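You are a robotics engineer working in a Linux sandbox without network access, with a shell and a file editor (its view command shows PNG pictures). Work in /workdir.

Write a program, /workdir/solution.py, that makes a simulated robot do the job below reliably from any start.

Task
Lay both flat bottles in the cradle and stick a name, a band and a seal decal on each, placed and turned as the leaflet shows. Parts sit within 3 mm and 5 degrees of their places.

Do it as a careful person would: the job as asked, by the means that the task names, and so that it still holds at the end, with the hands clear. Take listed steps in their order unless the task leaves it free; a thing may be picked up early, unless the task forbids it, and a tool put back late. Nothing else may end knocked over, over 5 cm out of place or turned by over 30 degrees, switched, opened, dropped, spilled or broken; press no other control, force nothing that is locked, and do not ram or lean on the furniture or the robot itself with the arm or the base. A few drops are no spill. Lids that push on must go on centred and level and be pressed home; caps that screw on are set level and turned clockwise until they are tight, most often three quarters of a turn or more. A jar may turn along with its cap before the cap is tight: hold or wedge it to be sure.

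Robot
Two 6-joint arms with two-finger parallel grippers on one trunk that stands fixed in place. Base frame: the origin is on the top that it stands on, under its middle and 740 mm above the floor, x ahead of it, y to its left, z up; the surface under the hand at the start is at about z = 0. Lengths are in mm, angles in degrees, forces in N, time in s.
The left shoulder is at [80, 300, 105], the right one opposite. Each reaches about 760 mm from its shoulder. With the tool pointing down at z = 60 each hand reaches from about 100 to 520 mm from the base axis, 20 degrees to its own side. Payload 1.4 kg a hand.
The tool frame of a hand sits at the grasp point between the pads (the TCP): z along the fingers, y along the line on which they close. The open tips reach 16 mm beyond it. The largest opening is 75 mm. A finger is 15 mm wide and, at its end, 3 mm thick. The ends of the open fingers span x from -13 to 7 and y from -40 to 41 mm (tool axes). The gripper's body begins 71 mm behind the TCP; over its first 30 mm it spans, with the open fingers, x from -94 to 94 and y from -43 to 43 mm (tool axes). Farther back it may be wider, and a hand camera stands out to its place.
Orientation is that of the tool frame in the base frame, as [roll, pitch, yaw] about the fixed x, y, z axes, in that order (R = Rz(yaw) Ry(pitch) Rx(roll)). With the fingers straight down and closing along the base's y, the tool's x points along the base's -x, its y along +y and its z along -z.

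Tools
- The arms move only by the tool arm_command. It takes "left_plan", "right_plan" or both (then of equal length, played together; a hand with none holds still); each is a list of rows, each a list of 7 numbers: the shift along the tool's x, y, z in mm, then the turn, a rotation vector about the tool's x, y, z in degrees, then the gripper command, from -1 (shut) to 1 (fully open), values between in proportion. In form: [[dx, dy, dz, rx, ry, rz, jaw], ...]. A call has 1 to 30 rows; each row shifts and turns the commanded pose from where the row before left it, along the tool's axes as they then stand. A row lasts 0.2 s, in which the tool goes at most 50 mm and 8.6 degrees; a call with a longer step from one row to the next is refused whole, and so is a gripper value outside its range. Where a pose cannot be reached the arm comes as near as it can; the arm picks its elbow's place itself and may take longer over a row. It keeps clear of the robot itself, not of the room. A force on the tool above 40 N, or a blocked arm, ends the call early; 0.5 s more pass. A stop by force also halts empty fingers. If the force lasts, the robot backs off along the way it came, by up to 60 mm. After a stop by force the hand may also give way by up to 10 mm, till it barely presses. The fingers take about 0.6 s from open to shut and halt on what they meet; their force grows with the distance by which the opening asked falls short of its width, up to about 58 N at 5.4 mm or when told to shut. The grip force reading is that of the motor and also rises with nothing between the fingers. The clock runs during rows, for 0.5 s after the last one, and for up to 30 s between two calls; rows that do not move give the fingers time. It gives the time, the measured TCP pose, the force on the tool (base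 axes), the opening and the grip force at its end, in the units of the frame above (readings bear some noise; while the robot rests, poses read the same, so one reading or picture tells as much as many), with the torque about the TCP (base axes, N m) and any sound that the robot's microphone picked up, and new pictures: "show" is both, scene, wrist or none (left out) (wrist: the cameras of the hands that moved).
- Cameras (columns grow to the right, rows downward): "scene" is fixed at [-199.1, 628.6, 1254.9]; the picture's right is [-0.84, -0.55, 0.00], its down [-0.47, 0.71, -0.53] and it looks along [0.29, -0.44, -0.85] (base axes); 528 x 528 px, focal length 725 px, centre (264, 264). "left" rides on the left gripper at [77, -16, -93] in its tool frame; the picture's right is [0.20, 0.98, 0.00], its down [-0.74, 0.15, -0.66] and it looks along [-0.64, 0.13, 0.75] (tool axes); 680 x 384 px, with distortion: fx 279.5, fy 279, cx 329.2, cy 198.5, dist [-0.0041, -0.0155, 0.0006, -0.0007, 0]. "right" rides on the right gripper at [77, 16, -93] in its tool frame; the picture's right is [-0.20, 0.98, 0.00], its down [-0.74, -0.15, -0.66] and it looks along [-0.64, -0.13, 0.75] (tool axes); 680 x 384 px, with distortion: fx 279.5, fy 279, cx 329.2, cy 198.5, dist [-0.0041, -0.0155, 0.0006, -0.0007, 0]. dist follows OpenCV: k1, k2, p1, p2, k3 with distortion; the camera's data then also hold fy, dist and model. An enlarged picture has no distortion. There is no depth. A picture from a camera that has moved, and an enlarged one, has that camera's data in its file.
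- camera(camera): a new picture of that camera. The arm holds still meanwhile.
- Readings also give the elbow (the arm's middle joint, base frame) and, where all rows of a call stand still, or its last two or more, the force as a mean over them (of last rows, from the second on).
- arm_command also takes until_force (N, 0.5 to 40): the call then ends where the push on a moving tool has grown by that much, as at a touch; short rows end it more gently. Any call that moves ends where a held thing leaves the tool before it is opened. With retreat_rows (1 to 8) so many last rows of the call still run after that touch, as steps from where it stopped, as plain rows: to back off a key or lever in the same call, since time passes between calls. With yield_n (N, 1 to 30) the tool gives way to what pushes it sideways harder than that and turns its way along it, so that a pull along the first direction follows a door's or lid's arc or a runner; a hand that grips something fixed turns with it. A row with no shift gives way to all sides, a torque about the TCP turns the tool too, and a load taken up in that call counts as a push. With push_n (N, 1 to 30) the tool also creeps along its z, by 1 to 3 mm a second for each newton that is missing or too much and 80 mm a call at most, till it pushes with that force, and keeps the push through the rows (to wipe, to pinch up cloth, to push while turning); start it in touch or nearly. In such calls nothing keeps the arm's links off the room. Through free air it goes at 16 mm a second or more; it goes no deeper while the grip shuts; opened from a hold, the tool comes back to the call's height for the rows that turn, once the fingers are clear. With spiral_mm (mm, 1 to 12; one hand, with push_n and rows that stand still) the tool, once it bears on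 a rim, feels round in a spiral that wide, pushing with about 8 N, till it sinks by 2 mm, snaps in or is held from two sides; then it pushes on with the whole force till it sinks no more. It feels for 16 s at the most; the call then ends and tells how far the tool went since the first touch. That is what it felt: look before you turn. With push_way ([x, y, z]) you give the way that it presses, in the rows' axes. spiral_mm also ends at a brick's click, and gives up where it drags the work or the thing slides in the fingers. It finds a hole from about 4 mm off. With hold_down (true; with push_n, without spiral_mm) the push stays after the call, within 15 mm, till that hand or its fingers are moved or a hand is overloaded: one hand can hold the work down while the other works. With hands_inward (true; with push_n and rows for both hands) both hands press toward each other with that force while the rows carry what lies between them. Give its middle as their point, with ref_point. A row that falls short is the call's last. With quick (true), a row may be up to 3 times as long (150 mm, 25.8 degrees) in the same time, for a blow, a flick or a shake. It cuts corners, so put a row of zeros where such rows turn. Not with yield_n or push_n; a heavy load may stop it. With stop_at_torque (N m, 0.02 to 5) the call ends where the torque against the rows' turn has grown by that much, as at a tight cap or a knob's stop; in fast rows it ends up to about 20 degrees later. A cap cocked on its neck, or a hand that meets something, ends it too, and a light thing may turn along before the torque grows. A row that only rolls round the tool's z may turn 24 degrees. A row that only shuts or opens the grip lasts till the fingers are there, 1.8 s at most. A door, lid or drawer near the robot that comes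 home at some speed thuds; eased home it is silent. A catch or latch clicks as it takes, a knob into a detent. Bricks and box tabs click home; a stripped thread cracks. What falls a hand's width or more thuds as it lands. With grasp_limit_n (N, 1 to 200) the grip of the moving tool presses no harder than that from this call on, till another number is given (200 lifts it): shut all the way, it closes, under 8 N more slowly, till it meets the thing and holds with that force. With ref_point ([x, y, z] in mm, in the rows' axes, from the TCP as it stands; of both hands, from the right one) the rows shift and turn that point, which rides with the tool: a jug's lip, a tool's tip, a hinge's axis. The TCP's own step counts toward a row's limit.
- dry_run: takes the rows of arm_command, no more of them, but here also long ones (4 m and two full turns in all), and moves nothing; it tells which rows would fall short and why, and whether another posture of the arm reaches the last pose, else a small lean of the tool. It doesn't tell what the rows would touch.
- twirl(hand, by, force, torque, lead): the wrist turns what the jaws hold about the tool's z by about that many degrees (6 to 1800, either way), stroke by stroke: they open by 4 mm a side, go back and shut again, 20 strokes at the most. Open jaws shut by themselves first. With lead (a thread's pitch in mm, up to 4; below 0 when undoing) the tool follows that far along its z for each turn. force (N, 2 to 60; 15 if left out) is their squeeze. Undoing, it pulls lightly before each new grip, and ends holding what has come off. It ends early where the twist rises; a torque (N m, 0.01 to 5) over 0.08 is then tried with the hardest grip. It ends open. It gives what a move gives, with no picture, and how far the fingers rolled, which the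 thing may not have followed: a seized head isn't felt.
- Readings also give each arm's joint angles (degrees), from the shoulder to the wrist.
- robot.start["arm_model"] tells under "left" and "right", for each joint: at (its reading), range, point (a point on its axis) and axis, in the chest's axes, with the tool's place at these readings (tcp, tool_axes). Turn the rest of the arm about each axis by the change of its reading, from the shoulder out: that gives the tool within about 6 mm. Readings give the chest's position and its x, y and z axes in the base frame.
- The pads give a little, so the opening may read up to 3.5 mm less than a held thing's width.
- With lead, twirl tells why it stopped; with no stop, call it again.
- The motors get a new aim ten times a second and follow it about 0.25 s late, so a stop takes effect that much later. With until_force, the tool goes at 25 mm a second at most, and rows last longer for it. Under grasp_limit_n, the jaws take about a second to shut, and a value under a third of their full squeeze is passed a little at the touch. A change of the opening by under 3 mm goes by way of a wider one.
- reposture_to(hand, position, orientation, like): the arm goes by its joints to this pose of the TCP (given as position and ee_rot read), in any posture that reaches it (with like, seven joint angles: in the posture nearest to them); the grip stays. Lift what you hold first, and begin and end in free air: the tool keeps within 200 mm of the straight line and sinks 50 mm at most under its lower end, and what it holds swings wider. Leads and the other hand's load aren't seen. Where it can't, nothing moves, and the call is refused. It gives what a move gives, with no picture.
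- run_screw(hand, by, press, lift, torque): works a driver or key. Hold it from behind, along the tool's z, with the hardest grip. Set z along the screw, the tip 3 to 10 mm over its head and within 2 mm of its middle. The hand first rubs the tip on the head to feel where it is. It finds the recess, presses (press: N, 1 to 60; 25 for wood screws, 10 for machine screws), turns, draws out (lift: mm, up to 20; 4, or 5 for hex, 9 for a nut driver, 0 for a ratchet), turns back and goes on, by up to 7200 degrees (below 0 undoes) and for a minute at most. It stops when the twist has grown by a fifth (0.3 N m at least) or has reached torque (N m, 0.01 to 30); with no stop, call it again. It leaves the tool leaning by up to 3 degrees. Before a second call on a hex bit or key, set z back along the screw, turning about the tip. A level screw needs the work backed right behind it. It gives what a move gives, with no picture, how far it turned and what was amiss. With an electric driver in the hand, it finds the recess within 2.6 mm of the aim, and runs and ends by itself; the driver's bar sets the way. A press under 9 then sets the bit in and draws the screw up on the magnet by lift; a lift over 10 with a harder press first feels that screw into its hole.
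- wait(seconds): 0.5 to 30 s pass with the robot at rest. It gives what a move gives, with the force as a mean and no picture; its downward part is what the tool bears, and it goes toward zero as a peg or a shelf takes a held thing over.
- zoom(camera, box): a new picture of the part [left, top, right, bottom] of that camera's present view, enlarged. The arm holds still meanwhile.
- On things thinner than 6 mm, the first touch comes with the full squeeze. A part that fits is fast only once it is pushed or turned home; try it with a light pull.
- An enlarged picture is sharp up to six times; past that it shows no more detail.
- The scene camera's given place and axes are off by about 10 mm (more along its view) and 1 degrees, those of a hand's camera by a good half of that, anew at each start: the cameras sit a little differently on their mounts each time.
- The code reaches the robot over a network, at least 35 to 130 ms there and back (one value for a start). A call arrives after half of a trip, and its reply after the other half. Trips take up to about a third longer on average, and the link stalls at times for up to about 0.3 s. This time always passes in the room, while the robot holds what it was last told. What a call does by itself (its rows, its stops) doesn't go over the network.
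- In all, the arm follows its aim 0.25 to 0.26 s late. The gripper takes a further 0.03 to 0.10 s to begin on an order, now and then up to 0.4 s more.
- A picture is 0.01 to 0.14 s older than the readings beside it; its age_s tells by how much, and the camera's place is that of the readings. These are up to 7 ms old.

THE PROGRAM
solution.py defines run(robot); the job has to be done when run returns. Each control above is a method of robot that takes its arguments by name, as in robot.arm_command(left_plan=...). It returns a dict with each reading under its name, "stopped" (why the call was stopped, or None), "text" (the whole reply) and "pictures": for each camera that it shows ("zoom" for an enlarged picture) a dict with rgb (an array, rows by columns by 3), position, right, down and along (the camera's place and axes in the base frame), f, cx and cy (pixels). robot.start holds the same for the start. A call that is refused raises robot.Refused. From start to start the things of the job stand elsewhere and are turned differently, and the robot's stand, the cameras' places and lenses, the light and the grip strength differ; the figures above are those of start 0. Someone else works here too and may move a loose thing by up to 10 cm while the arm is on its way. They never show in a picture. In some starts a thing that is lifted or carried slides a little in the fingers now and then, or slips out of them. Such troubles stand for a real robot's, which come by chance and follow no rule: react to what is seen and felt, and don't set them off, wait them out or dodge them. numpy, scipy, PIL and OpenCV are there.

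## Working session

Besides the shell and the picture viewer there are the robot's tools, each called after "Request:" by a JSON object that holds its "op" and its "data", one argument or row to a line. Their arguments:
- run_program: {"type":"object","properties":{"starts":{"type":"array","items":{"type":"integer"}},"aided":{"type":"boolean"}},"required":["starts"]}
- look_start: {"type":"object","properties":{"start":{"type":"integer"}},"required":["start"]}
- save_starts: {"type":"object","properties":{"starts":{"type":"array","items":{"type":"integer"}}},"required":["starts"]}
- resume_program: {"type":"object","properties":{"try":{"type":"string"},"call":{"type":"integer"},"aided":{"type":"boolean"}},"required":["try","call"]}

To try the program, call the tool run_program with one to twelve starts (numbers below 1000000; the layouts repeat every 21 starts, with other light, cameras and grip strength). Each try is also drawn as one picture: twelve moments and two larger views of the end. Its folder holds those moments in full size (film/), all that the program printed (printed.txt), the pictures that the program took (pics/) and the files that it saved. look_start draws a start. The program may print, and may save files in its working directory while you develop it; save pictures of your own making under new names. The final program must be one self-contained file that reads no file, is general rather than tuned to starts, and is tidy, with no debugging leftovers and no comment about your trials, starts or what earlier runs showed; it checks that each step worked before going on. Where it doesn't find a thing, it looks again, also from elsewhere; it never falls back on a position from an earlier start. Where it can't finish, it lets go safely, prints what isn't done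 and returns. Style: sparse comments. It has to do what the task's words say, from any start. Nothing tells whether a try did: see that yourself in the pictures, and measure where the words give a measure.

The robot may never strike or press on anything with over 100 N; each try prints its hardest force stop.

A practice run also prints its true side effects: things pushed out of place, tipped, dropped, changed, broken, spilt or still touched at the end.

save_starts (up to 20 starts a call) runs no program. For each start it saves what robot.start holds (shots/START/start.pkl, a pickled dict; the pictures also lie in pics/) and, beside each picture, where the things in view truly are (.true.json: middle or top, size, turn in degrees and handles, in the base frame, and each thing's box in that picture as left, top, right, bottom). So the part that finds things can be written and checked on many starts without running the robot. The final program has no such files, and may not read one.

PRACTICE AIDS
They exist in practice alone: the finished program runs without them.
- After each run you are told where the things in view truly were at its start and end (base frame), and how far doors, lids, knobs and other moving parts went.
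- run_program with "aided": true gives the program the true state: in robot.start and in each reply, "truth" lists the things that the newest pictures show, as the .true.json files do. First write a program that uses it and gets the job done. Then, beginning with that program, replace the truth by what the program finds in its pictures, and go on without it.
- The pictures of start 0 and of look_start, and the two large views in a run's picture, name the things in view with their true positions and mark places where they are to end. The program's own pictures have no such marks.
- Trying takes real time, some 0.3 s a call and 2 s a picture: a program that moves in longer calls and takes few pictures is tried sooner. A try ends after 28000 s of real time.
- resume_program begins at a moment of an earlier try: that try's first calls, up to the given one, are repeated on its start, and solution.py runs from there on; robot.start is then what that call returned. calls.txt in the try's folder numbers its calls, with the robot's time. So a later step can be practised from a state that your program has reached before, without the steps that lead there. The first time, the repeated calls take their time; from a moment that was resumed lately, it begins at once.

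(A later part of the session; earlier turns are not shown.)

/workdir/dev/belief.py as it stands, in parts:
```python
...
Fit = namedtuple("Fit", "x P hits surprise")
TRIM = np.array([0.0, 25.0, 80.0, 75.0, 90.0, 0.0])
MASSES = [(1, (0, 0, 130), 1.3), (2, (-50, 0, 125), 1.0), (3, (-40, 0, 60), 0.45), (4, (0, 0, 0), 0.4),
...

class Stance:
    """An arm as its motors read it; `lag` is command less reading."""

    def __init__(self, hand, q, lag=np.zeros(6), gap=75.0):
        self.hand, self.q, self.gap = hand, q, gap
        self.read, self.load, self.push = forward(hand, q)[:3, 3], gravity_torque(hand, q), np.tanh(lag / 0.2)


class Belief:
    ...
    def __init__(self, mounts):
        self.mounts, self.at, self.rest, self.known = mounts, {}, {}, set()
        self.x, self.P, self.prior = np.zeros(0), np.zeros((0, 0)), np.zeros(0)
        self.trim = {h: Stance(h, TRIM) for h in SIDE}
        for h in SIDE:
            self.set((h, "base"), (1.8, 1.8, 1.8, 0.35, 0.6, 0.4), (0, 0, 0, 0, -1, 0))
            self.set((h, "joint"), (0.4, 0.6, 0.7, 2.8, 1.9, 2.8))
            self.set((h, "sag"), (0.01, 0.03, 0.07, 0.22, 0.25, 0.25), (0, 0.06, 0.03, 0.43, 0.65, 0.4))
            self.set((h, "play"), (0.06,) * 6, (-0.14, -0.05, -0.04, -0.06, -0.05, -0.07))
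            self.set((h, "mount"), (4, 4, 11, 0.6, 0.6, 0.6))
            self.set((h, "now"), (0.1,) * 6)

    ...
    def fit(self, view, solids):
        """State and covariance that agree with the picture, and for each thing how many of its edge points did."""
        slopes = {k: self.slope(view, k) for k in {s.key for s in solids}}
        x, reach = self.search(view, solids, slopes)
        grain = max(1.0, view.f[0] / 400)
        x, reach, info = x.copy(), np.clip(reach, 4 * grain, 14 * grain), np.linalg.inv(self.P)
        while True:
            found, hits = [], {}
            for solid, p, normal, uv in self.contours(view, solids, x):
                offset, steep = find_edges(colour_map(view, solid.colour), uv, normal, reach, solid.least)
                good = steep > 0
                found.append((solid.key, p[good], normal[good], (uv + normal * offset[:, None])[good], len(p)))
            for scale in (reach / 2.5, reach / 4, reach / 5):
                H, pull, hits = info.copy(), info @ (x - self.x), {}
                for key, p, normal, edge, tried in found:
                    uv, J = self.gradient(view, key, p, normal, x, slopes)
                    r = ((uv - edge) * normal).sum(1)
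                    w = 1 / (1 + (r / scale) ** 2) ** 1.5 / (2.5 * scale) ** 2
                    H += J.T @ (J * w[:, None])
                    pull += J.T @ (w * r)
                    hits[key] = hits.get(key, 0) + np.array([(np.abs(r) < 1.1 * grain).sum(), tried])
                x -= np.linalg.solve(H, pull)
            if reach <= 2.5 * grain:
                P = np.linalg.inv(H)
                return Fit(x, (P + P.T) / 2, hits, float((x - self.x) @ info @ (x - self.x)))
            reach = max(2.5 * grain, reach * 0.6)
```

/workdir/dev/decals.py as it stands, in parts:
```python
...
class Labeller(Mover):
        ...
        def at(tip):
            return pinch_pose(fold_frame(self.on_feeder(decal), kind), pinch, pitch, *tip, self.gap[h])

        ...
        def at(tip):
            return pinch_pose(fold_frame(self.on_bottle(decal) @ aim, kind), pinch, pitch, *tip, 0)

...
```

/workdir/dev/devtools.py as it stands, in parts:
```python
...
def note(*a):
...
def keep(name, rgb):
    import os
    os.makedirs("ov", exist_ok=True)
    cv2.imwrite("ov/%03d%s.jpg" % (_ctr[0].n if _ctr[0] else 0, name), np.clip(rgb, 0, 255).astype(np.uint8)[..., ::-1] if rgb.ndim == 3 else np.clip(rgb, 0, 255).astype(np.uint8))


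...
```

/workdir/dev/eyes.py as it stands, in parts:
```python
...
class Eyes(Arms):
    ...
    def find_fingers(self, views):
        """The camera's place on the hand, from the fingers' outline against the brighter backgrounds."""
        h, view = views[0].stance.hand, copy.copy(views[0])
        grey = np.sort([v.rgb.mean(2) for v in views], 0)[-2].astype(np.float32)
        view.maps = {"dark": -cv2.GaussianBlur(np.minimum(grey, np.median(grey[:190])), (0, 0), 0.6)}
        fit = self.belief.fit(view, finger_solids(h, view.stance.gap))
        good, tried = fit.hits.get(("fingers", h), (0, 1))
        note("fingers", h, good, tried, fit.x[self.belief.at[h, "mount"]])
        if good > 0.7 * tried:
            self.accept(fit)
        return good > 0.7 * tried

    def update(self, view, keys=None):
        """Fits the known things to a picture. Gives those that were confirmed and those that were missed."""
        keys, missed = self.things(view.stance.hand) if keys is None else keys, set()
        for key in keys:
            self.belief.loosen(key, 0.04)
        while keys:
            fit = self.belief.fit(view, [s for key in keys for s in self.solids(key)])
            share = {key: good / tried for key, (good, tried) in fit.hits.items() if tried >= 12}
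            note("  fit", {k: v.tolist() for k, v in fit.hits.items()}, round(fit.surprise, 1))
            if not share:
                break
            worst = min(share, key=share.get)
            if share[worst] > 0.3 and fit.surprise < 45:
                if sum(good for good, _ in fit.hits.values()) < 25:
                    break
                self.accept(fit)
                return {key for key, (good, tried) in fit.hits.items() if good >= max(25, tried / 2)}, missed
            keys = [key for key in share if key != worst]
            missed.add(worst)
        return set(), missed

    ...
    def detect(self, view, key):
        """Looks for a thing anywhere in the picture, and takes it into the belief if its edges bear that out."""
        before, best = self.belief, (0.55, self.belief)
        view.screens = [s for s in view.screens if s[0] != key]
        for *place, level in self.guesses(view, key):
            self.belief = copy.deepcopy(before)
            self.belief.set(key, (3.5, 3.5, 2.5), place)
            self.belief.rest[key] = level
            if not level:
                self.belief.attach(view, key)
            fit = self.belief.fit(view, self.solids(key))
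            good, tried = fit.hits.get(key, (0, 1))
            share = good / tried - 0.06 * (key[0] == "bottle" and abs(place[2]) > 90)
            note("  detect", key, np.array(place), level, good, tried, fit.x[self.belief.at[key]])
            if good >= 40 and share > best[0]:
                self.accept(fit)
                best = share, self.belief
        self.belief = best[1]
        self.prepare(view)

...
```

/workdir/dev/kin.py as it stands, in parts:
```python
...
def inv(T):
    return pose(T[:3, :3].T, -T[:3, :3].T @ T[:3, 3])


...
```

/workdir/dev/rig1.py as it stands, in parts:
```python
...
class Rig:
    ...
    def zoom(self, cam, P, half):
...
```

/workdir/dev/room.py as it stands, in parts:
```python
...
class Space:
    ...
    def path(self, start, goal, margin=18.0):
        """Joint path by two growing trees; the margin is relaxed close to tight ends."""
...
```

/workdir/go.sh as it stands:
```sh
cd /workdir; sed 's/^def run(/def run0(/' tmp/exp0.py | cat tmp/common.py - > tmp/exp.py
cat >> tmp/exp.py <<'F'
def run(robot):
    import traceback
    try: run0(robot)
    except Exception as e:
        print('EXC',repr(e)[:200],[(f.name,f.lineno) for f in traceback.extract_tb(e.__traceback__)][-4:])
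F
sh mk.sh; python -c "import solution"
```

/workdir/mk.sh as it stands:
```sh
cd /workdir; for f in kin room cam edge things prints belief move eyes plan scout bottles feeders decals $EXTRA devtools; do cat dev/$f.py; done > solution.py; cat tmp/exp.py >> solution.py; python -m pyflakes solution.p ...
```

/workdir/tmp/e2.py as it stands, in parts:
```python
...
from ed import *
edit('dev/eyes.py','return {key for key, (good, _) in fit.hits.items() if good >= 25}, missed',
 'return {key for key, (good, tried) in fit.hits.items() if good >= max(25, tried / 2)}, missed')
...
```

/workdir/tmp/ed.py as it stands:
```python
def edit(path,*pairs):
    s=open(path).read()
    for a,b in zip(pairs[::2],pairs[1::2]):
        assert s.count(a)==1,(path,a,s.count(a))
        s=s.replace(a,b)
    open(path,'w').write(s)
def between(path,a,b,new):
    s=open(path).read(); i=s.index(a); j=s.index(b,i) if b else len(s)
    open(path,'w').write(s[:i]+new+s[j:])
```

```bash
cd /workdir && cat > tmp/e.py <<'E'
import sys; sys.path.insert(0,'tmp')
from ed import *
edit('dev/belief.py','(0.4, 0.6, 0.7, 2.8, 1.9, 2.8)','(0.4, 0.6, 0.7, 3.2, 2.0, 3.0)',
'''TRIM = np''','''Hits = namedtuple("Hits", "good tried weakest")
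TRIM = np''',
'''                good = steep > 0
                found.append((solid.key, p[good], normal[good], (uv + normal * offset[:, None])[good], len(p)))
''','''                found.append((solid.key, p, normal, uv + normal * offset[:, None], steep > 0))
''','''                H, pull, hits = info.copy(), info @ (x - self.x), {}
                for key, p, normal, edge, tried in found:
''','''                H, pull, points = info.copy(), info @ (x - self.x), {}
                for key, p, normal, edge, met in found:
''','w = 1 / (1 + (r / scale)','w = met / (1 + (r / scale)',
'''                    hits[key] = hits.get(key, 0) + np.array([(np.abs(r) < 1.1 * grain).sum(), tried])
''','''                    ways = J[:, self.at[key][:2]] if key in self.at else normal
                    points.setdefault(key, []).append(np.c_[ways, met & (np.abs(r) < 1.1 * grain)])
''','''                P = np.linalg.inv(H)
                return Fit(''','''                P, hits = np.linalg.inv(H), {key: tally(np.concatenate(rows)) for key, rows in points.items()}
                return Fit(''',
'''class Stance:''','''def tally(points):
    """Counts edge points, each given by the way it faces and whether it was hit; also the share for the worst way."""
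    ways = points[:, :2] / (np.linalg.norm(points[:, :2], axis=1)[:, None] + 1e-9)
    good, tried = (w.T @ ways + 3 * np.eye(2) for w in (ways * points[:, 2:], ways))
    return Hits(int(points[:, 2].sum()), len(points), float(np.linalg.eigvals(np.linalg.solve(tried, good)).real.min()))


class Stance:''')
edit('dev/eyes.py','good, tried = fit.hits.get(("fingers", h), (0, 1))','good, tried, _ = fit.hits.get(("fingers", h), (0, 1, 0))',
'''            share = {key: good / tried for key, (good, tried) in fit.hits.items() if tried >= 12}
            note("  fit", {k: v.tolist() for k, v in fit.hits.items()}, round(fit.surprise, 1))
''','''            share = {key: min(n.good / n.tried, 1.5 * n.weakest) for key, n in fit.hits.items() if n.tried >= 12}
            note("  fit", {k: [*v[:2], round(v[2], 2)] for k, v in fit.hits.items()}, round(fit.surprise, 1))
''','''                if sum(good for good, _ in fit.hits.values()) < 25:
''','''                if sum(n.good for n in fit.hits.values()) < 25:
''','''return {key for key, (good, tried) in fit.hits.items() if good >= max(25, tried / 2)}, missed''',
'''return {key for key in share if share[key] >= 0.5 and fit.hits[key].good >= 25}, missed''',
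'''            good, tried = fit.hits.get(key, (0, 1))
            share = good / tried - 0.06''','''            good, tried, weakest = fit.hits.get(key, (0, 1, 0))
            share = min(good / tried, 2 * weakest) - 0.06''','level, good, tried, fit','level, good, tried, round(weakest, 2), fit')
E
python tmp/e.py; cat dev/prints.py; ls runs | tail -22 | tr '\n' ' '; cat tmp/l.sh; cat tmp/q4.py
```

```text
# ---------------------------------------------------------------- finding a decal by its gold print

FINE = 3.0  # cells to the mm


def cells(a, b):
    x, y = np.meshgrid(np.arange(-round(a * FINE), round(a * FINE) + 1), np.arange(-round(b * FINE), round(b * FINE) + 1))
    return np.dstack([x, y, 0 * x]) / FINE


def within(kind, p, margin):
    a, b = DECALS[kind].length / 2, DECALS[kind].width / 2
    x, y = np.abs(p[..., 0]), np.abs(p[..., 1])
    return (x * b + y * a - a * b) / math.hypot(a, b) < margin if kind == "seal" else np.maximum(x - a, y - b) < margin


def relief(img):
    return cv2.GaussianBlur(img, (0, 0), 0.35 * FINE) - cv2.GaussianBlur(img, (0, 0), 1.8 * FINE)


def gold_at(view, T, p):
    """The gold in a picture at points of a frame, and which of them are in sight."""
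    uv = view.pixel(apply(T, p))
    return sample(colour_map(view, "gold"), uv), view.inside(uv) & (sample(view.mask, uv) < 0.5)


class Print:
    """A decal's look, taken from a picture in which its pose T is known."""

    def __init__(self, kind, view, T):
        self.kind, self.p = kind, cells(DECALS[kind].length / 2 + 3, DECALS[kind].width / 2 + 3)
        gold, seen = gold_at(view, T, self.p)
        inside = within(kind, self.p, 0.2)
        self.look = relief(gold * inside)
        self.quality = float(self.look[within(kind, self.p, -1)].std() * seen[inside].all())
        keep("print", 128 + 4 * self.look)

    def find(self, view, T, reach=9.0, held=False):
        """How well the print is seen near the pose T, its (x, y, turn) there, and the height of a held one's fold.

        Of a held decal the far third lies flat, the middle third rises to the fold, and the flap doesn't count."""
        d = DECALS[self.kind]
        used = within(self.kind, self.p, 2) & (self.p[..., 0] > (1.5 - d.flap / 2 if held else -99))
        rise = np.clip(0.5 - self.p[..., :1] / d.flap, 0, 1.2) * (0, 0, held)
        field = cells(self.p[-1, -1, 0] + reach, self.p[-1, -1, 1] + reach)
        look, best = (self.look * used).astype(np.float32), (0.0, np.zeros(4))
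        for turn in np.arange(-1.6 * reach, 1.7 * reach, 2.4):
            gold, seen = gold_at(view, T @ flat_pose(0, 0, turn), field)
            img = relief(gold) * seen
            power = cv2.matchTemplate(img * img, used.astype(np.float32), cv2.TM_CCORR) + 0.5 * used.sum()
            score = cv2.matchTemplate(img, look, cv2.TM_CCORR) / np.sqrt(power * (look ** 2).sum())
            j, i = np.unravel_index(np.argmax(score), score.shape)
            if score[j, i] > best[0]:
                shift = rot("z", turn)[:2, :2] @ (np.array([i, j]) / FINE - reach)
                best = float(score[j, i]), np.r_[shift, turn, 1.0]

        def misfit(v):
            gold, seen = gold_at(view, T @ flat_pose(*v[:3]), self.p + rise * v[3])
            img = (relief(gold) * seen)[used]
            return np.r_[img / (np.linalg.norm(img) + 1e-6) - look[used] / np.linalg.norm(look), 0.04 * (v[3] - 1)]

        if best[0] < 0.25:
            return best[0], np.zeros(3), 0.0
        v = best[1]
        for _ in range(8):
            J = np.array([(misfit(v + e) - misfit(v - e)) / 0.3 for e in 0.15 * np.eye(4)]).T
            v = v - np.clip(1.5 * np.linalg.lstsq(J, misfit(v), rcond=None)[0], -1, 1)
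            v[3] = max(v[3], -0.3)
        keep("match", np.vstack([128 + 4 * relief(gold_at(view, T @ flat_pose(*v[:3]), self.p + rise * v[3])[0]), 128 + 4 * look]))
        return float(1 - (misfit(v)[:-1] ** 2).sum() / 2), v[:3], float(v[3])
099_start42 100_start42 101_start63 101_start64 101_start66 101_start67 101_start70 101_start71 101_start72 101_start74 101_start75 101_start78 101_start80 101_start81 102_start72 103_start72 104_start72 105_start72 106_start72 106_start78 106_start80 106_start81 d=$(ls -d runs/$1* | tail -1); awk -v a=${2:-0} -v b=${3:-99999} '$1>=a && $1<=b' $d/log.txt | grep -v "${4:- fit\|settle\|print\|bear\|lead\|detect}" | sed "s/\[('.*//; s/np.float64//g; s/('\([a-z]*\)', '\(.\)[a-z]*')/\1-\2/g; s/  */ /g" | cut -c1-160
import re,glob,sys,math,numpy as np
np.set_printoptions(precision=1,suppress=True,linewidth=150)
num=lambda s:np.array([float(x) for x in re.findall(r'-?\d+\.?\d*(?:e-?\d+)?',s)])
def lays(pre):
  out=[]
  for f in sorted(sum([glob.glob('runs/%s*/log.txt'%r) for r in pre],[])):
    cur=None
    for l in open(f):
        l=l.replace('np.float64','')
        m=re.match(r"(\d+) \('(\w+)', '(\w+)'\) (\S+) Pinch\(hand='(\w+)', flip=(\d), skew=(-?\d+), pick=(\d+), lay=(\d+)",l)
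        if m: cur=dict(run=f[5:16],n=m.group(1),kind=m.group(2),side=m.group(3),hand=m.group(5),skew=int(m.group(7)),pick=int(m.group(8)),lay=int(m.group(9)),tries=[],phase=0,bears=[],left=0); out.append(cur); continue
        if not cur: continue
        w=l.split()
        if w[1]=='stand': cur['stand']=num(l)[-1]; cur['phase']=1
        elif w[1]=='lookout' and cur['phase']==1: cur['phase']=2
        elif cur['phase']==2:
            if w[1]=='bear': cur['bears'].append(num(l)[1:])
            elif 'left the tool' in l: cur['left']+=1
            elif w[1]=='measure':
                v=num(l.split(')')[1].split('true')[0])
                if v[0]>0.4 and cur['bears']: cur['tries'].append(dict(off=v[1:4],h=v[4],bear=cur['bears'])); cur['bears']=[]
            elif w[1]=='now': v=num(l)[1:]; cur['tries'][-1].update(now=v[:6],aim=v[6:])
            elif w[1]=='pin': cur['phase']=3
        elif cur['phase']==3 and w[1]=='measure' and num(l.split(')')[1])[0]>0.6: cur['final']=num(l.split(')')[1].split('true')[0])[1:4]; cur['phase']=4
  return [c for c in out if c['tries']]
if __name__=='__main__':
  L=lays(sys.argv[1:])
  for kind in ('name','band','seal'):
    K=[c for c in L if c['kind']==kind]; F=np.array([c['tries'][0]['off'] for c in K])
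    print(kind,len(K),'tries',np.bincount([len(c['tries']) for c in K]),'first mean',F.mean(0),'sd',F.std(0),'dist',np.percentile(np.hypot(*F[:,:2].T),[25,50,75,95]))
    D=np.array([c['tries'][0]['off']-c['tries'][0]['now'][[0,1,5]] for c in K if 'now' in c['tries'][0]]); N=np.array([c['tries'][0]['now'] for c in K if 'now' in c['tries'][0]])
    print('   off-now',D.mean(0),D.std(0),'now',N.mean(0),N.std(0))
    E=np.array([c['final']-c['tries'][-1]['off'] for c in K if 'final' in c]); print('   final-last',E.mean(0),E.std(0),np.abs(E).max(0))
  for c in L:
    s=[t['off'][0]-t['now'][0] for t in c['tries'] if 'now' in t]
    if c['left'] or (len(s)>1 and max(s)-s[0]>2): print(c['run'],c['n'],c['kind'],c['hand'][0],c['lay'],'stand %.1f'%c['stand'],'left',c['left'],np.array(s[:5]),[[float(b[2]) for b in t['bear']] for t in c['tries'][:4]],np.array([t['h'] for t in c['tries'][:4]]))
  B=np.array([t['bear'][-1][2] for c in L for t in c['tries']]); print('bear',np.percentile(B,[5,25,50,75,95]))
```

```bash
cd /workdir && grep -n "stopped\|TROUBLE" runs/101_start75/log.txt; grep -n CHECKPOINT runs/101_start75/log.txt
```

```text
435:464 stopped: stopped in row 15 (left hand): the held thing left the tool; the commanded pose is now the measured one
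443:471 stopped: stopped in row 8 (left hand): the held thing left the tool; the commanded pose is now the measured one
172:136 CHECKPOINT bottles 136 t 200.2
210:173 CHECKPOINT feeders 173 t 260.2
276:261 CHECKPOINT nameleft 261 t 418.8
329:336 CHECKPOINT nameright 336 t 555.9
388:416 CHECKPOINT bandleft 416 t 699.2
549:590 CHECKPOINT bandright 590 t 981.4
603:665 CHECKPOINT sealleft 665 t 1117.0
702:783 CHECKPOINT sealright 783 t 1304.4
```

```bash
cd /workdir && sh tmp/l.sh 101_start75 420 590 ' fit\|settle\|print\|detect\|try\|lead' | cut -c1-150; python tmp/q4.py 101 09
```

```text
421 measure r band-r 0.89 [-0.39 0.34 0.05] 1.0 true None 
421 band-r 8.41 Pinch(hand='left', flip=1, skew=-15, pick=50, lay=50)
439 stand [-1.26 7.51] 6.566026443126035
441 measure l band-r 0.13 [0. 0. 0.] 0.0 true None 
443 lookout 61.02033194335158
461 bear [0.4, 1.5, 6.8] [ 0.3 2.1 -3.3 0.6 -0.3 -0.1]
463 measure r band-r 0.93 [2.47 0.6 0.37] 0.7 true ([4.0, 0.0], 0, 65.0, 0) 
463 now [ 0.25 0.69 0.85 0.2 -0.37 -0.04] aim [0. 0. 0. 0. 0. 0.]
464 stopped: stopped in row 15 (left hand): the held thing left the tool; the commanded pose is now the measured one
467 bear [0.1, -0.3, 7.4] [ 0.1 2.8 -5.5 0.9 -0.4 0. ]
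470 measure r band-r 0.94 [ 2.29 -3.34 -0.65] 0.4 true ([3.0, -3.0], -1, 63.0, 0) 
470 now [-5.13 -4.65 -1.35 -0.16 -0.1 -1.22] aim [-2.34 -0.24 1.35 0. 0. -0.39]
471 stopped: stopped in row 8 (left hand): the held thing left the tool; the commanded pose is now the measured one
480 bear [0.0, 0.1, 6.3] [-0.1 0.9 -2.5 0.3 -0.4 -0.1]
483 measure r band-r 0.94 [ 1.83 -3.37 -0.96] 0.3 true ([1.0, -3.0], -1, 60.0, 0) 
483 now [-4.18 1.3 -1.54 0.43 -0.46 0.11] aim [-6.07 0.64 -0.85 0. 0. -0.14]
493 bear [0.4, 0.7, 6.2] [ 0.3 1.2 -2.6 0.5 -0.4 0. ]
495 measure r band-r 0.94 [ 1.89 -3.35 -0.93] 0.3 true ([1.0, -3.0], -1, 60.0, 0) 
495 now [-6.23 5.18 -1.62 0.13 -0. 0.94] aim [-6.39 5.25 -1.04 0. 0. 1.16]
500 bear [-0.2, -1.0, 6.5] [ 0.2 0.7 -2. 0.4 -0.3 0. ]
502 measure r band-r 0.94 [ 1.89 -3.37 -0.95] 0.4 true ([1.0, -3.0], -1, 60.0, 0) 
502 now [-8.5 10.02 -1.74 0.15 -0.06 2. ] aim [-8.5 8.77 -1.12 0. 0. 2.02]
509 bear [-0.4, 1.0, 6.5] [-0.1 2. -3.2 0.7 -0.4 -0. ]
511 measure r band-r 0.94 [ 1.89 -3.36 -1. ] 0.4 true ([1.0, -3.0], -1, 60.0, 0) 
511 now [-12.21 14.04 -3.17 0.41 0.35 2.73] aim [-10.72 12.77 -1.24 0. 0. 3.04]
520 bear [0.3, 1.1, 7.2] [ 0.4 4.9 -6.6 1.8 -0.2 0.2]
522 measure r band-r 0.94 [ 1.9 -3.38 -1.01] 0.3 true ([1.0, -3.0], -1, 60.0, 0) 
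522 now [-17.47 16.94 -7. 0.41 1.19 3.89] aim [-13.7 16.3 -2.67 0. 0. 3.92]
532 bear [-0.3, 0.1, -0.2] [ -1.7 18.6 -26.6 6.3 -0.1 0.6]
534 measure r band-r 0.94 [ 1.97 -3.35 -1. ] 0.4 true ([1.0, -3.0], -1, 60.0, 0) 
534 now [-35.87 15.46 -31.23 0.11 6.32 5.48] aim [-17.47 19.27 -4. 0. 0. 5.02]
542 bear [-0.8, 0.8, 0.9] [ -0.4 17.9 -26.4 6. -0. 0.8]
544 measure r band-r 0.94 [ 1.98 -3.37 -1.01] 0.3 true ([1.0, -3.0], -1, 60.0, 0) 
544 now [-45.89 19.17 -32.03 0.41 6.34 7.22] aim [-27.89 19.97 -4. 0. 0. 6.32]
551 bear [0.1, 0.0, 3.0] [ -1.4 18.3 -25.4 5.8 -0.3 0.9]
553 measure r band-r 0.94 [ 1.99 -3.37 -1.07] 0.4 true ([1.0, -3.0], -1, 60.0, 0) 
553 pin 139 (0.0, (0, 0, 120, (21.17688671999945), 20.67020171318336, 0.0))
560 bear [0.5, 0.2, 11.5] [-1.5 0.7 -0.3 0.1 0.2 0.2]
560 let go [-57.94 -24.05] 3.0 20 9 [-61.39 -26.94] [[-61.4, -26.9], [-61.4, -26.9], [-61.4, -26.9], [-61.4, -26.9]]
569 measure r band-r 0.89 [ 2.12 -3.23 -0.96] 1.0 true ([1.0, -3.0], -1, 60.0, 0) 
569 dab right [ 0. -0. -1.] [0.02 1. 0. ]
575 bear [0.3, 0.7, 13.9] [ 0.6 -2.1 -2.1 -0.7 -0.4 0.2]
578 bear [-0.5, -0.7, 14.9] [ 1. -1.1 -1.1 -0.4 -0.2 -0.1]
581 bear [-0.3, 0.1, 13.8] [ 0.9 -1. -1.1 -0.3 -0.2 -0.1]
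584 bear [1.2, -0.5, 14.9] [ 0.6 -0.7 -0.9 -0.3 -0.2 -0. ]
587 bear [0.6, 0.9, 14.2] [ 0.7 -1.1 -1.3 -0.3 -0.3 -0.1]
590 CHECKPOINT bandright 590 t 981.4
name 19 tries [0 8 8 3] first mean [0.8 0.1 0.3] sd [0.8 0.8 0.3] dist [0.5 1.  1.7 2.8]
   off-now [-0.1  0.2  0.3] [0.8 1.3 0.4] now [ 1.4 -0.2  0.4 -0.  -0.1  0. ] [1.  0.8 0.5 0.2 0.2 0.2]
   final-last [ 0.1  0.1 -0.1] [0.3 0.2 0.2] [0.7 0.9 1.1]
band 19 tries [ 0  3 11  2  1  1  0  0  0  0  1] first mean [ 1.2  0.6 -0. ] sd [1.6 1.3 0.4] dist [1.3 1.8 2.4 5.2]
   off-now [1.2 0.8 0. ] [1.1 1.9 0.3] now [ 0.2 -0.3  0.6  0.  -0.2 -0.1] [1.  1.2 1.5 0.1 0.3 0.3]
   final-last [0.  0.4 0.1] [0.3 0.4 0.2] [1.  0.9 0.6]
seal 19 tries [0 2 6 3 5 0 1 1 1] first mean [ 1.7 -0.3  0.4] sd [1.4 2.6 2.8] dist [1.6 2.2 2.7 6.1]
   off-now [0.8 0.  0.7] [1.5 2.9 3. ] now [ 1.  -0.4  1.3 -0.  -0.4 -0.2] [0.7 1.6 1.6 0.3 0.4 0.3]
   final-last [ 0.1 -0.  -0.1] [0.4 0.3 0.7] [1.2 0.6 2.1]
101_start70 196 name r 65 stand 11.5 left 2 [ 2.1 10.8] [[5.2], [3.4], [2.1, 0.6, 6.5]] [ 0.2  0.2 -0.3]
101_start75 421 band l 50 stand 6.6 left 2 [ 2.2  7.4  6.   8.1 10.4] [[6.8], [7.4], [6.3], [6.2]] [0.7 0.4 0.3 0.3]
bear [3.9 5.2 6.1 6.7 7.8]
```

```bash
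cd /workdir && grep "^(46[1-4]," runs/101_start75/args.txt | cut -c1-1500; cat > tmp/exp0.py <<'E'
def run(robot):
    A={n:(k,kw) for n,k,kw in map(eval,open('/workdir/runs/101_start75/args.txt'))}
    rows=A[464][1]['left_plan']
    for i in range(0,len(rows),2):
        r=robot.arm_command(left_plan=rows[i:i+2])
        z=robot.zoom(camera='right',box=A[463][1]['box']); keep('s%02d'%i,z['pictures']['zoom']['rgb'])
        t=[(x['centre'],x['yaw'],x['tilt']) for x in z['truth'] if 'band' in x['name'] and x['centre'][1]<0]
        print(i,r['left_position'],r['left_ft_force'],r['left_finger_gap'],r['stopped'] and 'STOP',t)
E
sh go.sh
```

```text
(461, 'arm_command', {'left_plan': [[0.4, 4.7, -0.5, -1.55, -0.76, 0.27, -1.0], [-0.9, 9.3, 3.5, -1.81, -0.24, -0.55, -1.0], [-0.8, 9.2, 3.5, -1.83, -0.23, -0.54, -1.0], [-0.8, 9.3, 3.6, -1.83, -0.21, -0.5, -1.0], [-0.0, -0.0, -0.0, -0.0, 0.0, -0.0, -1.0], [-0.0, -0.0, -0.0, -0.0, 0.0, -0.0, -1.0], [-0.0, -0.0, -0.0, -0.0, 0.0, -0.0, -1.0]]})
(462, 'arm_command', {'left_plan': [[0.7, -8.2, -3.5, 1.68, 0.16, 0.53, -1.0], [0.8, -8.3, -3.5, 1.67, 0.17, 0.56, -1.0], [0.8, -8.3, -3.5, 1.66, 0.19, 0.57, -1.0], [0.9, -8.3, -3.5, 1.65, 0.19, 0.59, -1.0]]})
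(463, 'zoom', {'camera': 'right', 'box': [38, 0, 444, 229]})
(464, 'arm_command', {'left_plan': [[-0.9, -5.6, -2.2, 0.39, -0.15, 0.23, -1.0], [1.3, -6.0, -6.2, 0.83, -0.31, 0.48, -1.0], [0.1, -1.6, -1.0, -0.08, 0.03, -0.05, -1.0], [0.3, -2.6, -2.3, 0.14, -0.06, 0.08, -1.0], [0.0, -1.6, -1.1, -0.07, 0.03, -0.04, -1.0], [2.1, -2.6, -0.4, -0.04, 0.2, -0.31, -1.0], [-0.0, -1.9, -1.1, 0.02, -0.01, 0.01, -1.0], [1.0, -2.5, -0.8, 0.04, 0.06, -0.02, -1.0], [-0.2, -2.3, -1.2, 0.09, -0.03, 0.05, -1.0], [-1.0, 3.9, 6.7, -1.16, 0.51, -0.69, -1.0], [-0.5, -1.8, -0.3, -0.01, 0.0, 0.0, -1.0], [2.5, -7.6, -9.0, 1.16, -0.42, 0.67, -1.0], [0.6, -1.8, -2.1, 0.04, -0.01, 0.02, -1.0], [-1.4, 4.5, 8.8, -1.37, 0.64, -0.58, -1.0], [-0.0, -1.4, 1.9, -0.25, 0.19, 0.02, -1.0], [-0.3, 4.7, 3.6, 0.11, -0.04, 0.06, -1.0], [-0.8, 1.5, 2.2, 0.01, -0.0, 0.0, -1.0], [2.6, -4.1, -7.1, 1.13, -0.41, 0.65, -1.0], [-3.9, 2.3, -1.9, 0.11, -0.44, -0.51, -1.0], [-2.0, 3.1, -1.0, 0.02, -0.24, 0.6, -1.0], [0.6, 2.1, 0.3, -0.04, 0.01, 0.21, -1.0], [2.3, 0.9, -1.1, 0.41, 0.97, -0.18, -1.0], [0.6, 2.1, 0.2, -0.05, 0.02, 0.18, -1.0], [-0.4, 2.5, 0.1, 0.06, 0.04, -0.19, -1.0], [0.3, 3.4, 1.4, -0.17, 0.07, 0.12, -1.0], [0.0, 0.0, 0.0, 0.0, 0.0, 0.0, -1.0]]})
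```

Request:
{"op": "resume_program", "data": {
  "try": "101_start75",
  "call": 463,
  "aided": true
}}

```text
start 75: the program ran to its end; ended at 780 s after 26 calls; force stops 0; side effects: dc band is still touched; picture: runs/107_start75/film.png
truly, at the start (base frame, mm): flat red bottle middle [271.0, 341.0, 17.0], turned -68.0 degrees; band decal middle [255.0, 206.0, 75.0], turned 18.0 degrees; name decal middle [273.0, 169.0, 75.0], turned -72.0 degrees; blue seal decal middle [282.0, 124.0, 75.0], turned 18.0 degrees; flat red bottle middle [115.0, -485.0, 17.0], turned -79.0 degrees; band decal middle [268.0, -185.0, 75.0], turned 9.0 degrees; name decal middle [281.0, -224.0, 75.0], turned -81.0 degrees; green seal decal middle [282.0, -270.0, 75.0], turned 9.0 degrees; decal feeder middle [313.0, -222.0, 38.0], turned -81.0 degrees; decal feeder middle [305.0, 176.0, 38.0], turned -72.0 degrees; name decal carton middle [560.0, -390.0, 35.0], turned -87.0 degrees; decal squeegee middle [315.0, -60.0, 30.0], turned -90.0 degrees; leaflet middle [530.0, -24.0, 133.0], turned -89.0 degrees; seal decal carton middle [550.0, -565.0, 35.0], turned -95.0 degrees
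truly, at the end (base frame, mm): flat red bottle middle [167.0, 8.0, 43.0], turned -90.0 degrees; band decal middle [101.0, 8.0, 60.0], turned -90.0 degrees; name decal middle [147.0, 8.0, 60.0], turned -90.0 degrees; flat red bottle middle [168.0, -128.0, 43.0], turned -90.0 degrees; band decal middle [99.0, -131.0, 65.0], turned -90.0 degrees; name decal middle [147.0, -128.0, 60.0], turned -90.0 degrees; green seal decal middle [271.0, -226.0, 75.0], turned -34.0 degrees; decal feeder middle [327.0, -213.0, 38.0], turned -124.0 degrees; decal squeegee middle [315.0, -60.0, 30.0], turned -90.0 degrees; decal feeder middle [305.0, 176.0, 38.0], turned -72.0 degrees; leaflet middle [530.0, -24.0, 133.0], turned -89.0 degrees
0 [107.8, -108.5, 83.3] [-0.2, 0.1, -0.8] 0.8 None [([102.0, -132.0, 66.0], -90.0, 5)]
2 [107.8, -107.9, 85.5] [-0.4, 0.2, -0.2] 0.7 STOP [([102.0, -133.0, 67.0], -90.0, 8)]
4 [106.9, -107.6, 86.4] [-1.0, 0.6, -0.8] 0.7 None [([102.0, -133.0, 67.0], -90.0, 8)]
6 [106.8, -109.1, 89.8] [-0.2, 0.9, 0.0] 0.8 None [([103.0, -133.0, 69.0], -90.0, 20)]
8 [106.9, -112.6, 92.4] [-1.8, 2.0, -0.1] 0.7 None [([103.0, -137.0, 69.0], -90.0, 25)]
10 [107.3, -114.5, 95.9] [2.0, -1.2, -0.6] 0.7 None [([103.0, -138.0, 70.0], -90.0, 33)]
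12 [107.2, -115.8, 98.0] [-0.9, 1.4, 0.4] 0.7 None [([103.0, -138.0, 72.0], -90.0, 37)]
14 [106.8, -118.4, 95.1] [0.7, 0.2, 1.3] 0.8 None [([103.0, -141.0, 70.0], -90.0, 30)]
16 [106.4, -116.7, 90.7] [1.8, -0.1, -0.4] 0.7 None [([103.0, -141.0, 67.0], -89.0, 12)]
18 [108.4, -113.3, 89.5] [1.1, -2.0, 0.6] 0.8 None [([102.0, -138.0, 68.0], -89.0, 18)]
20 [106.5, -110.1, 88.7] [0.1, -1.2, 0.4] 0.8 None [([100.0, -135.0, 68.0], -90.0, 17)]
22 [105.6, -106.6, 84.0] [-0.1, -1.4, -0.3] 0.8 None [([99.0, -132.0, 66.0], -90.0, 1)]
24 [105.6, -105.8, 82.8] [0.8, -2.0, -1.1] 1.1 None [([99.0, -131.0, 65.0], -90.0, 0)]
```

```bash
cd /workdir && ls runs/101_start75/ov | awk '$1>="461" && $1<="484"' | tr '\n' ' '; cd runs/101_start75/ov; python ../../../tmp/g.py 2 0.8 463.jpg 470.jpg 483.jpg ../../107_start75/ov/*s24.jpg; ls /workdir/tmp/a.png tmp/a.png; cat /workdir/tmp/g.py; cd /workdir;  sh tmp/l.sh 101_start75 456 483 ' fit\|print\|detect\|lead'
```

```text
463.jpg 463match.jpg 465.jpg 470.jpg 470match.jpg 472.jpg 483.jpg 483match.jpg /workdir/tmp/a.png
import sys,cv2,numpy as np,glob
# g.py cols scale files...
n=int(sys.argv[1]); sc=float(sys.argv[2]); fs=sys.argv[3:]
ims=[cv2.resize(cv2.imread(f),None,fx=sc,fy=sc,interpolation=cv2.INTER_AREA if sc<1 else cv2.INTER_CUBIC) for f in fs]
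h=max(i.shape[0] for i in ims); w=max(i.shape[1] for i in ims); P=[]
for f,i in zip(fs,ims):
    c=np.zeros((h,w,3),np.uint8); c[:i.shape[0],:i.shape[1]]=i
    cv2.putText(c,f.split('/')[-1][:-4],(3,14),0,0.5,(0,255,255),1); P.append(c)
while len(P)%n: P.append(np.zeros((h,w,3),np.uint8))
cv2.imwrite('/workdir/tmp/a.png',np.vstack([np.hstack(P[k:k+n]) for k in range(0,len(P),n)]))
456 try [ 0.7 -0.7 -0.5 -0. 0.3 -0.1]
457 try [-0.6 -0.4 -0.4 0. -0. -0.1]
458 try [-0.1 0.6 -0.5 0.2 0.2 0. ]
459 try [ 0.1 0.3 -0.5 0.3 0.3 0.2]
459 settle 5 [ 0.1 0.3 -0.5 0.3 0.3 0.2]
461 bear [0.4, 1.5, 6.8] [ 0.3 2.1 -3.3 0.6 -0.3 -0.1]
463 measure r band-r 0.93 [2.47 0.6 0.37] 0.7 true ([4.0, 0.0], 0, 65.0, 0) 
463 now [ 0.25 0.69 0.85 0.2 -0.37 -0.04] aim [0. 0. 0. 0. 0. 0.]
464 stopped: stopped in row 15 (left hand): the held thing left the tool; the commanded pose is now the measured one
465 try [ 1.4 16.1 3.7 -0.1 0.2 -0.4]
465 settle 0 [ 1.4 16.1 3.7 -0.1 0.2 -0.4]
467 bear [0.1, -0.3, 7.4] [ 0.1 2.8 -5.5 0.9 -0.4 0. ]
470 measure r band-r 0.94 [ 2.29 -3.34 -0.65] 0.4 true ([3.0, -3.0], -1, 63.0, 0) 
470 now [-5.13 -4.65 -1.35 -0.16 -0.1 -1.22] aim [-2.34 -0.24 1.35 0. 0. -0.39]
471 stopped: stopped in row 8 (left hand): the held thing left the tool; the commanded pose is now the measured one
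472 try [-4. 0.5 -2.6 -0.1 -0.1 0.4]
473 try [-1. -0.1 -0.5 0.2 -0.1 0.7]
474 try [ 1. -0.7 -0.8 0. 0. 0.3]
475 try [-0.9 -0.2 -0.6 0.1 -0.3 0.4]
476 try [ 0.9 -0.5 -1.1 -0.1 -0.2 0.1]
477 try [ 0.5 -1.5 -0.8 -0.2 -0.2 0.1]
478 try [-0.6 -0.1 -0.7 0. -0.3 0.2]
478 settle 6 [-0.6 -0.1 -0.7 0. -0.3 0.2]
480 bear [0.0, 0.1, 6.3] [-0.1 0.9 -2.5 0.3 -0.4 -0.1]
483 measure r band-r 0.94 [ 1.83 -3.37 -0.96] 0.3 true ([1.0, -3.0], -1, 60.0, 0) 
483 now [-4.18 1.3 -1.54 0.43 -0.46 0.11] aim [-6.07 0.64 -0.85 0. 0. -0.14]ls: cannot access 'tmp/a.png': No such file or directory
```

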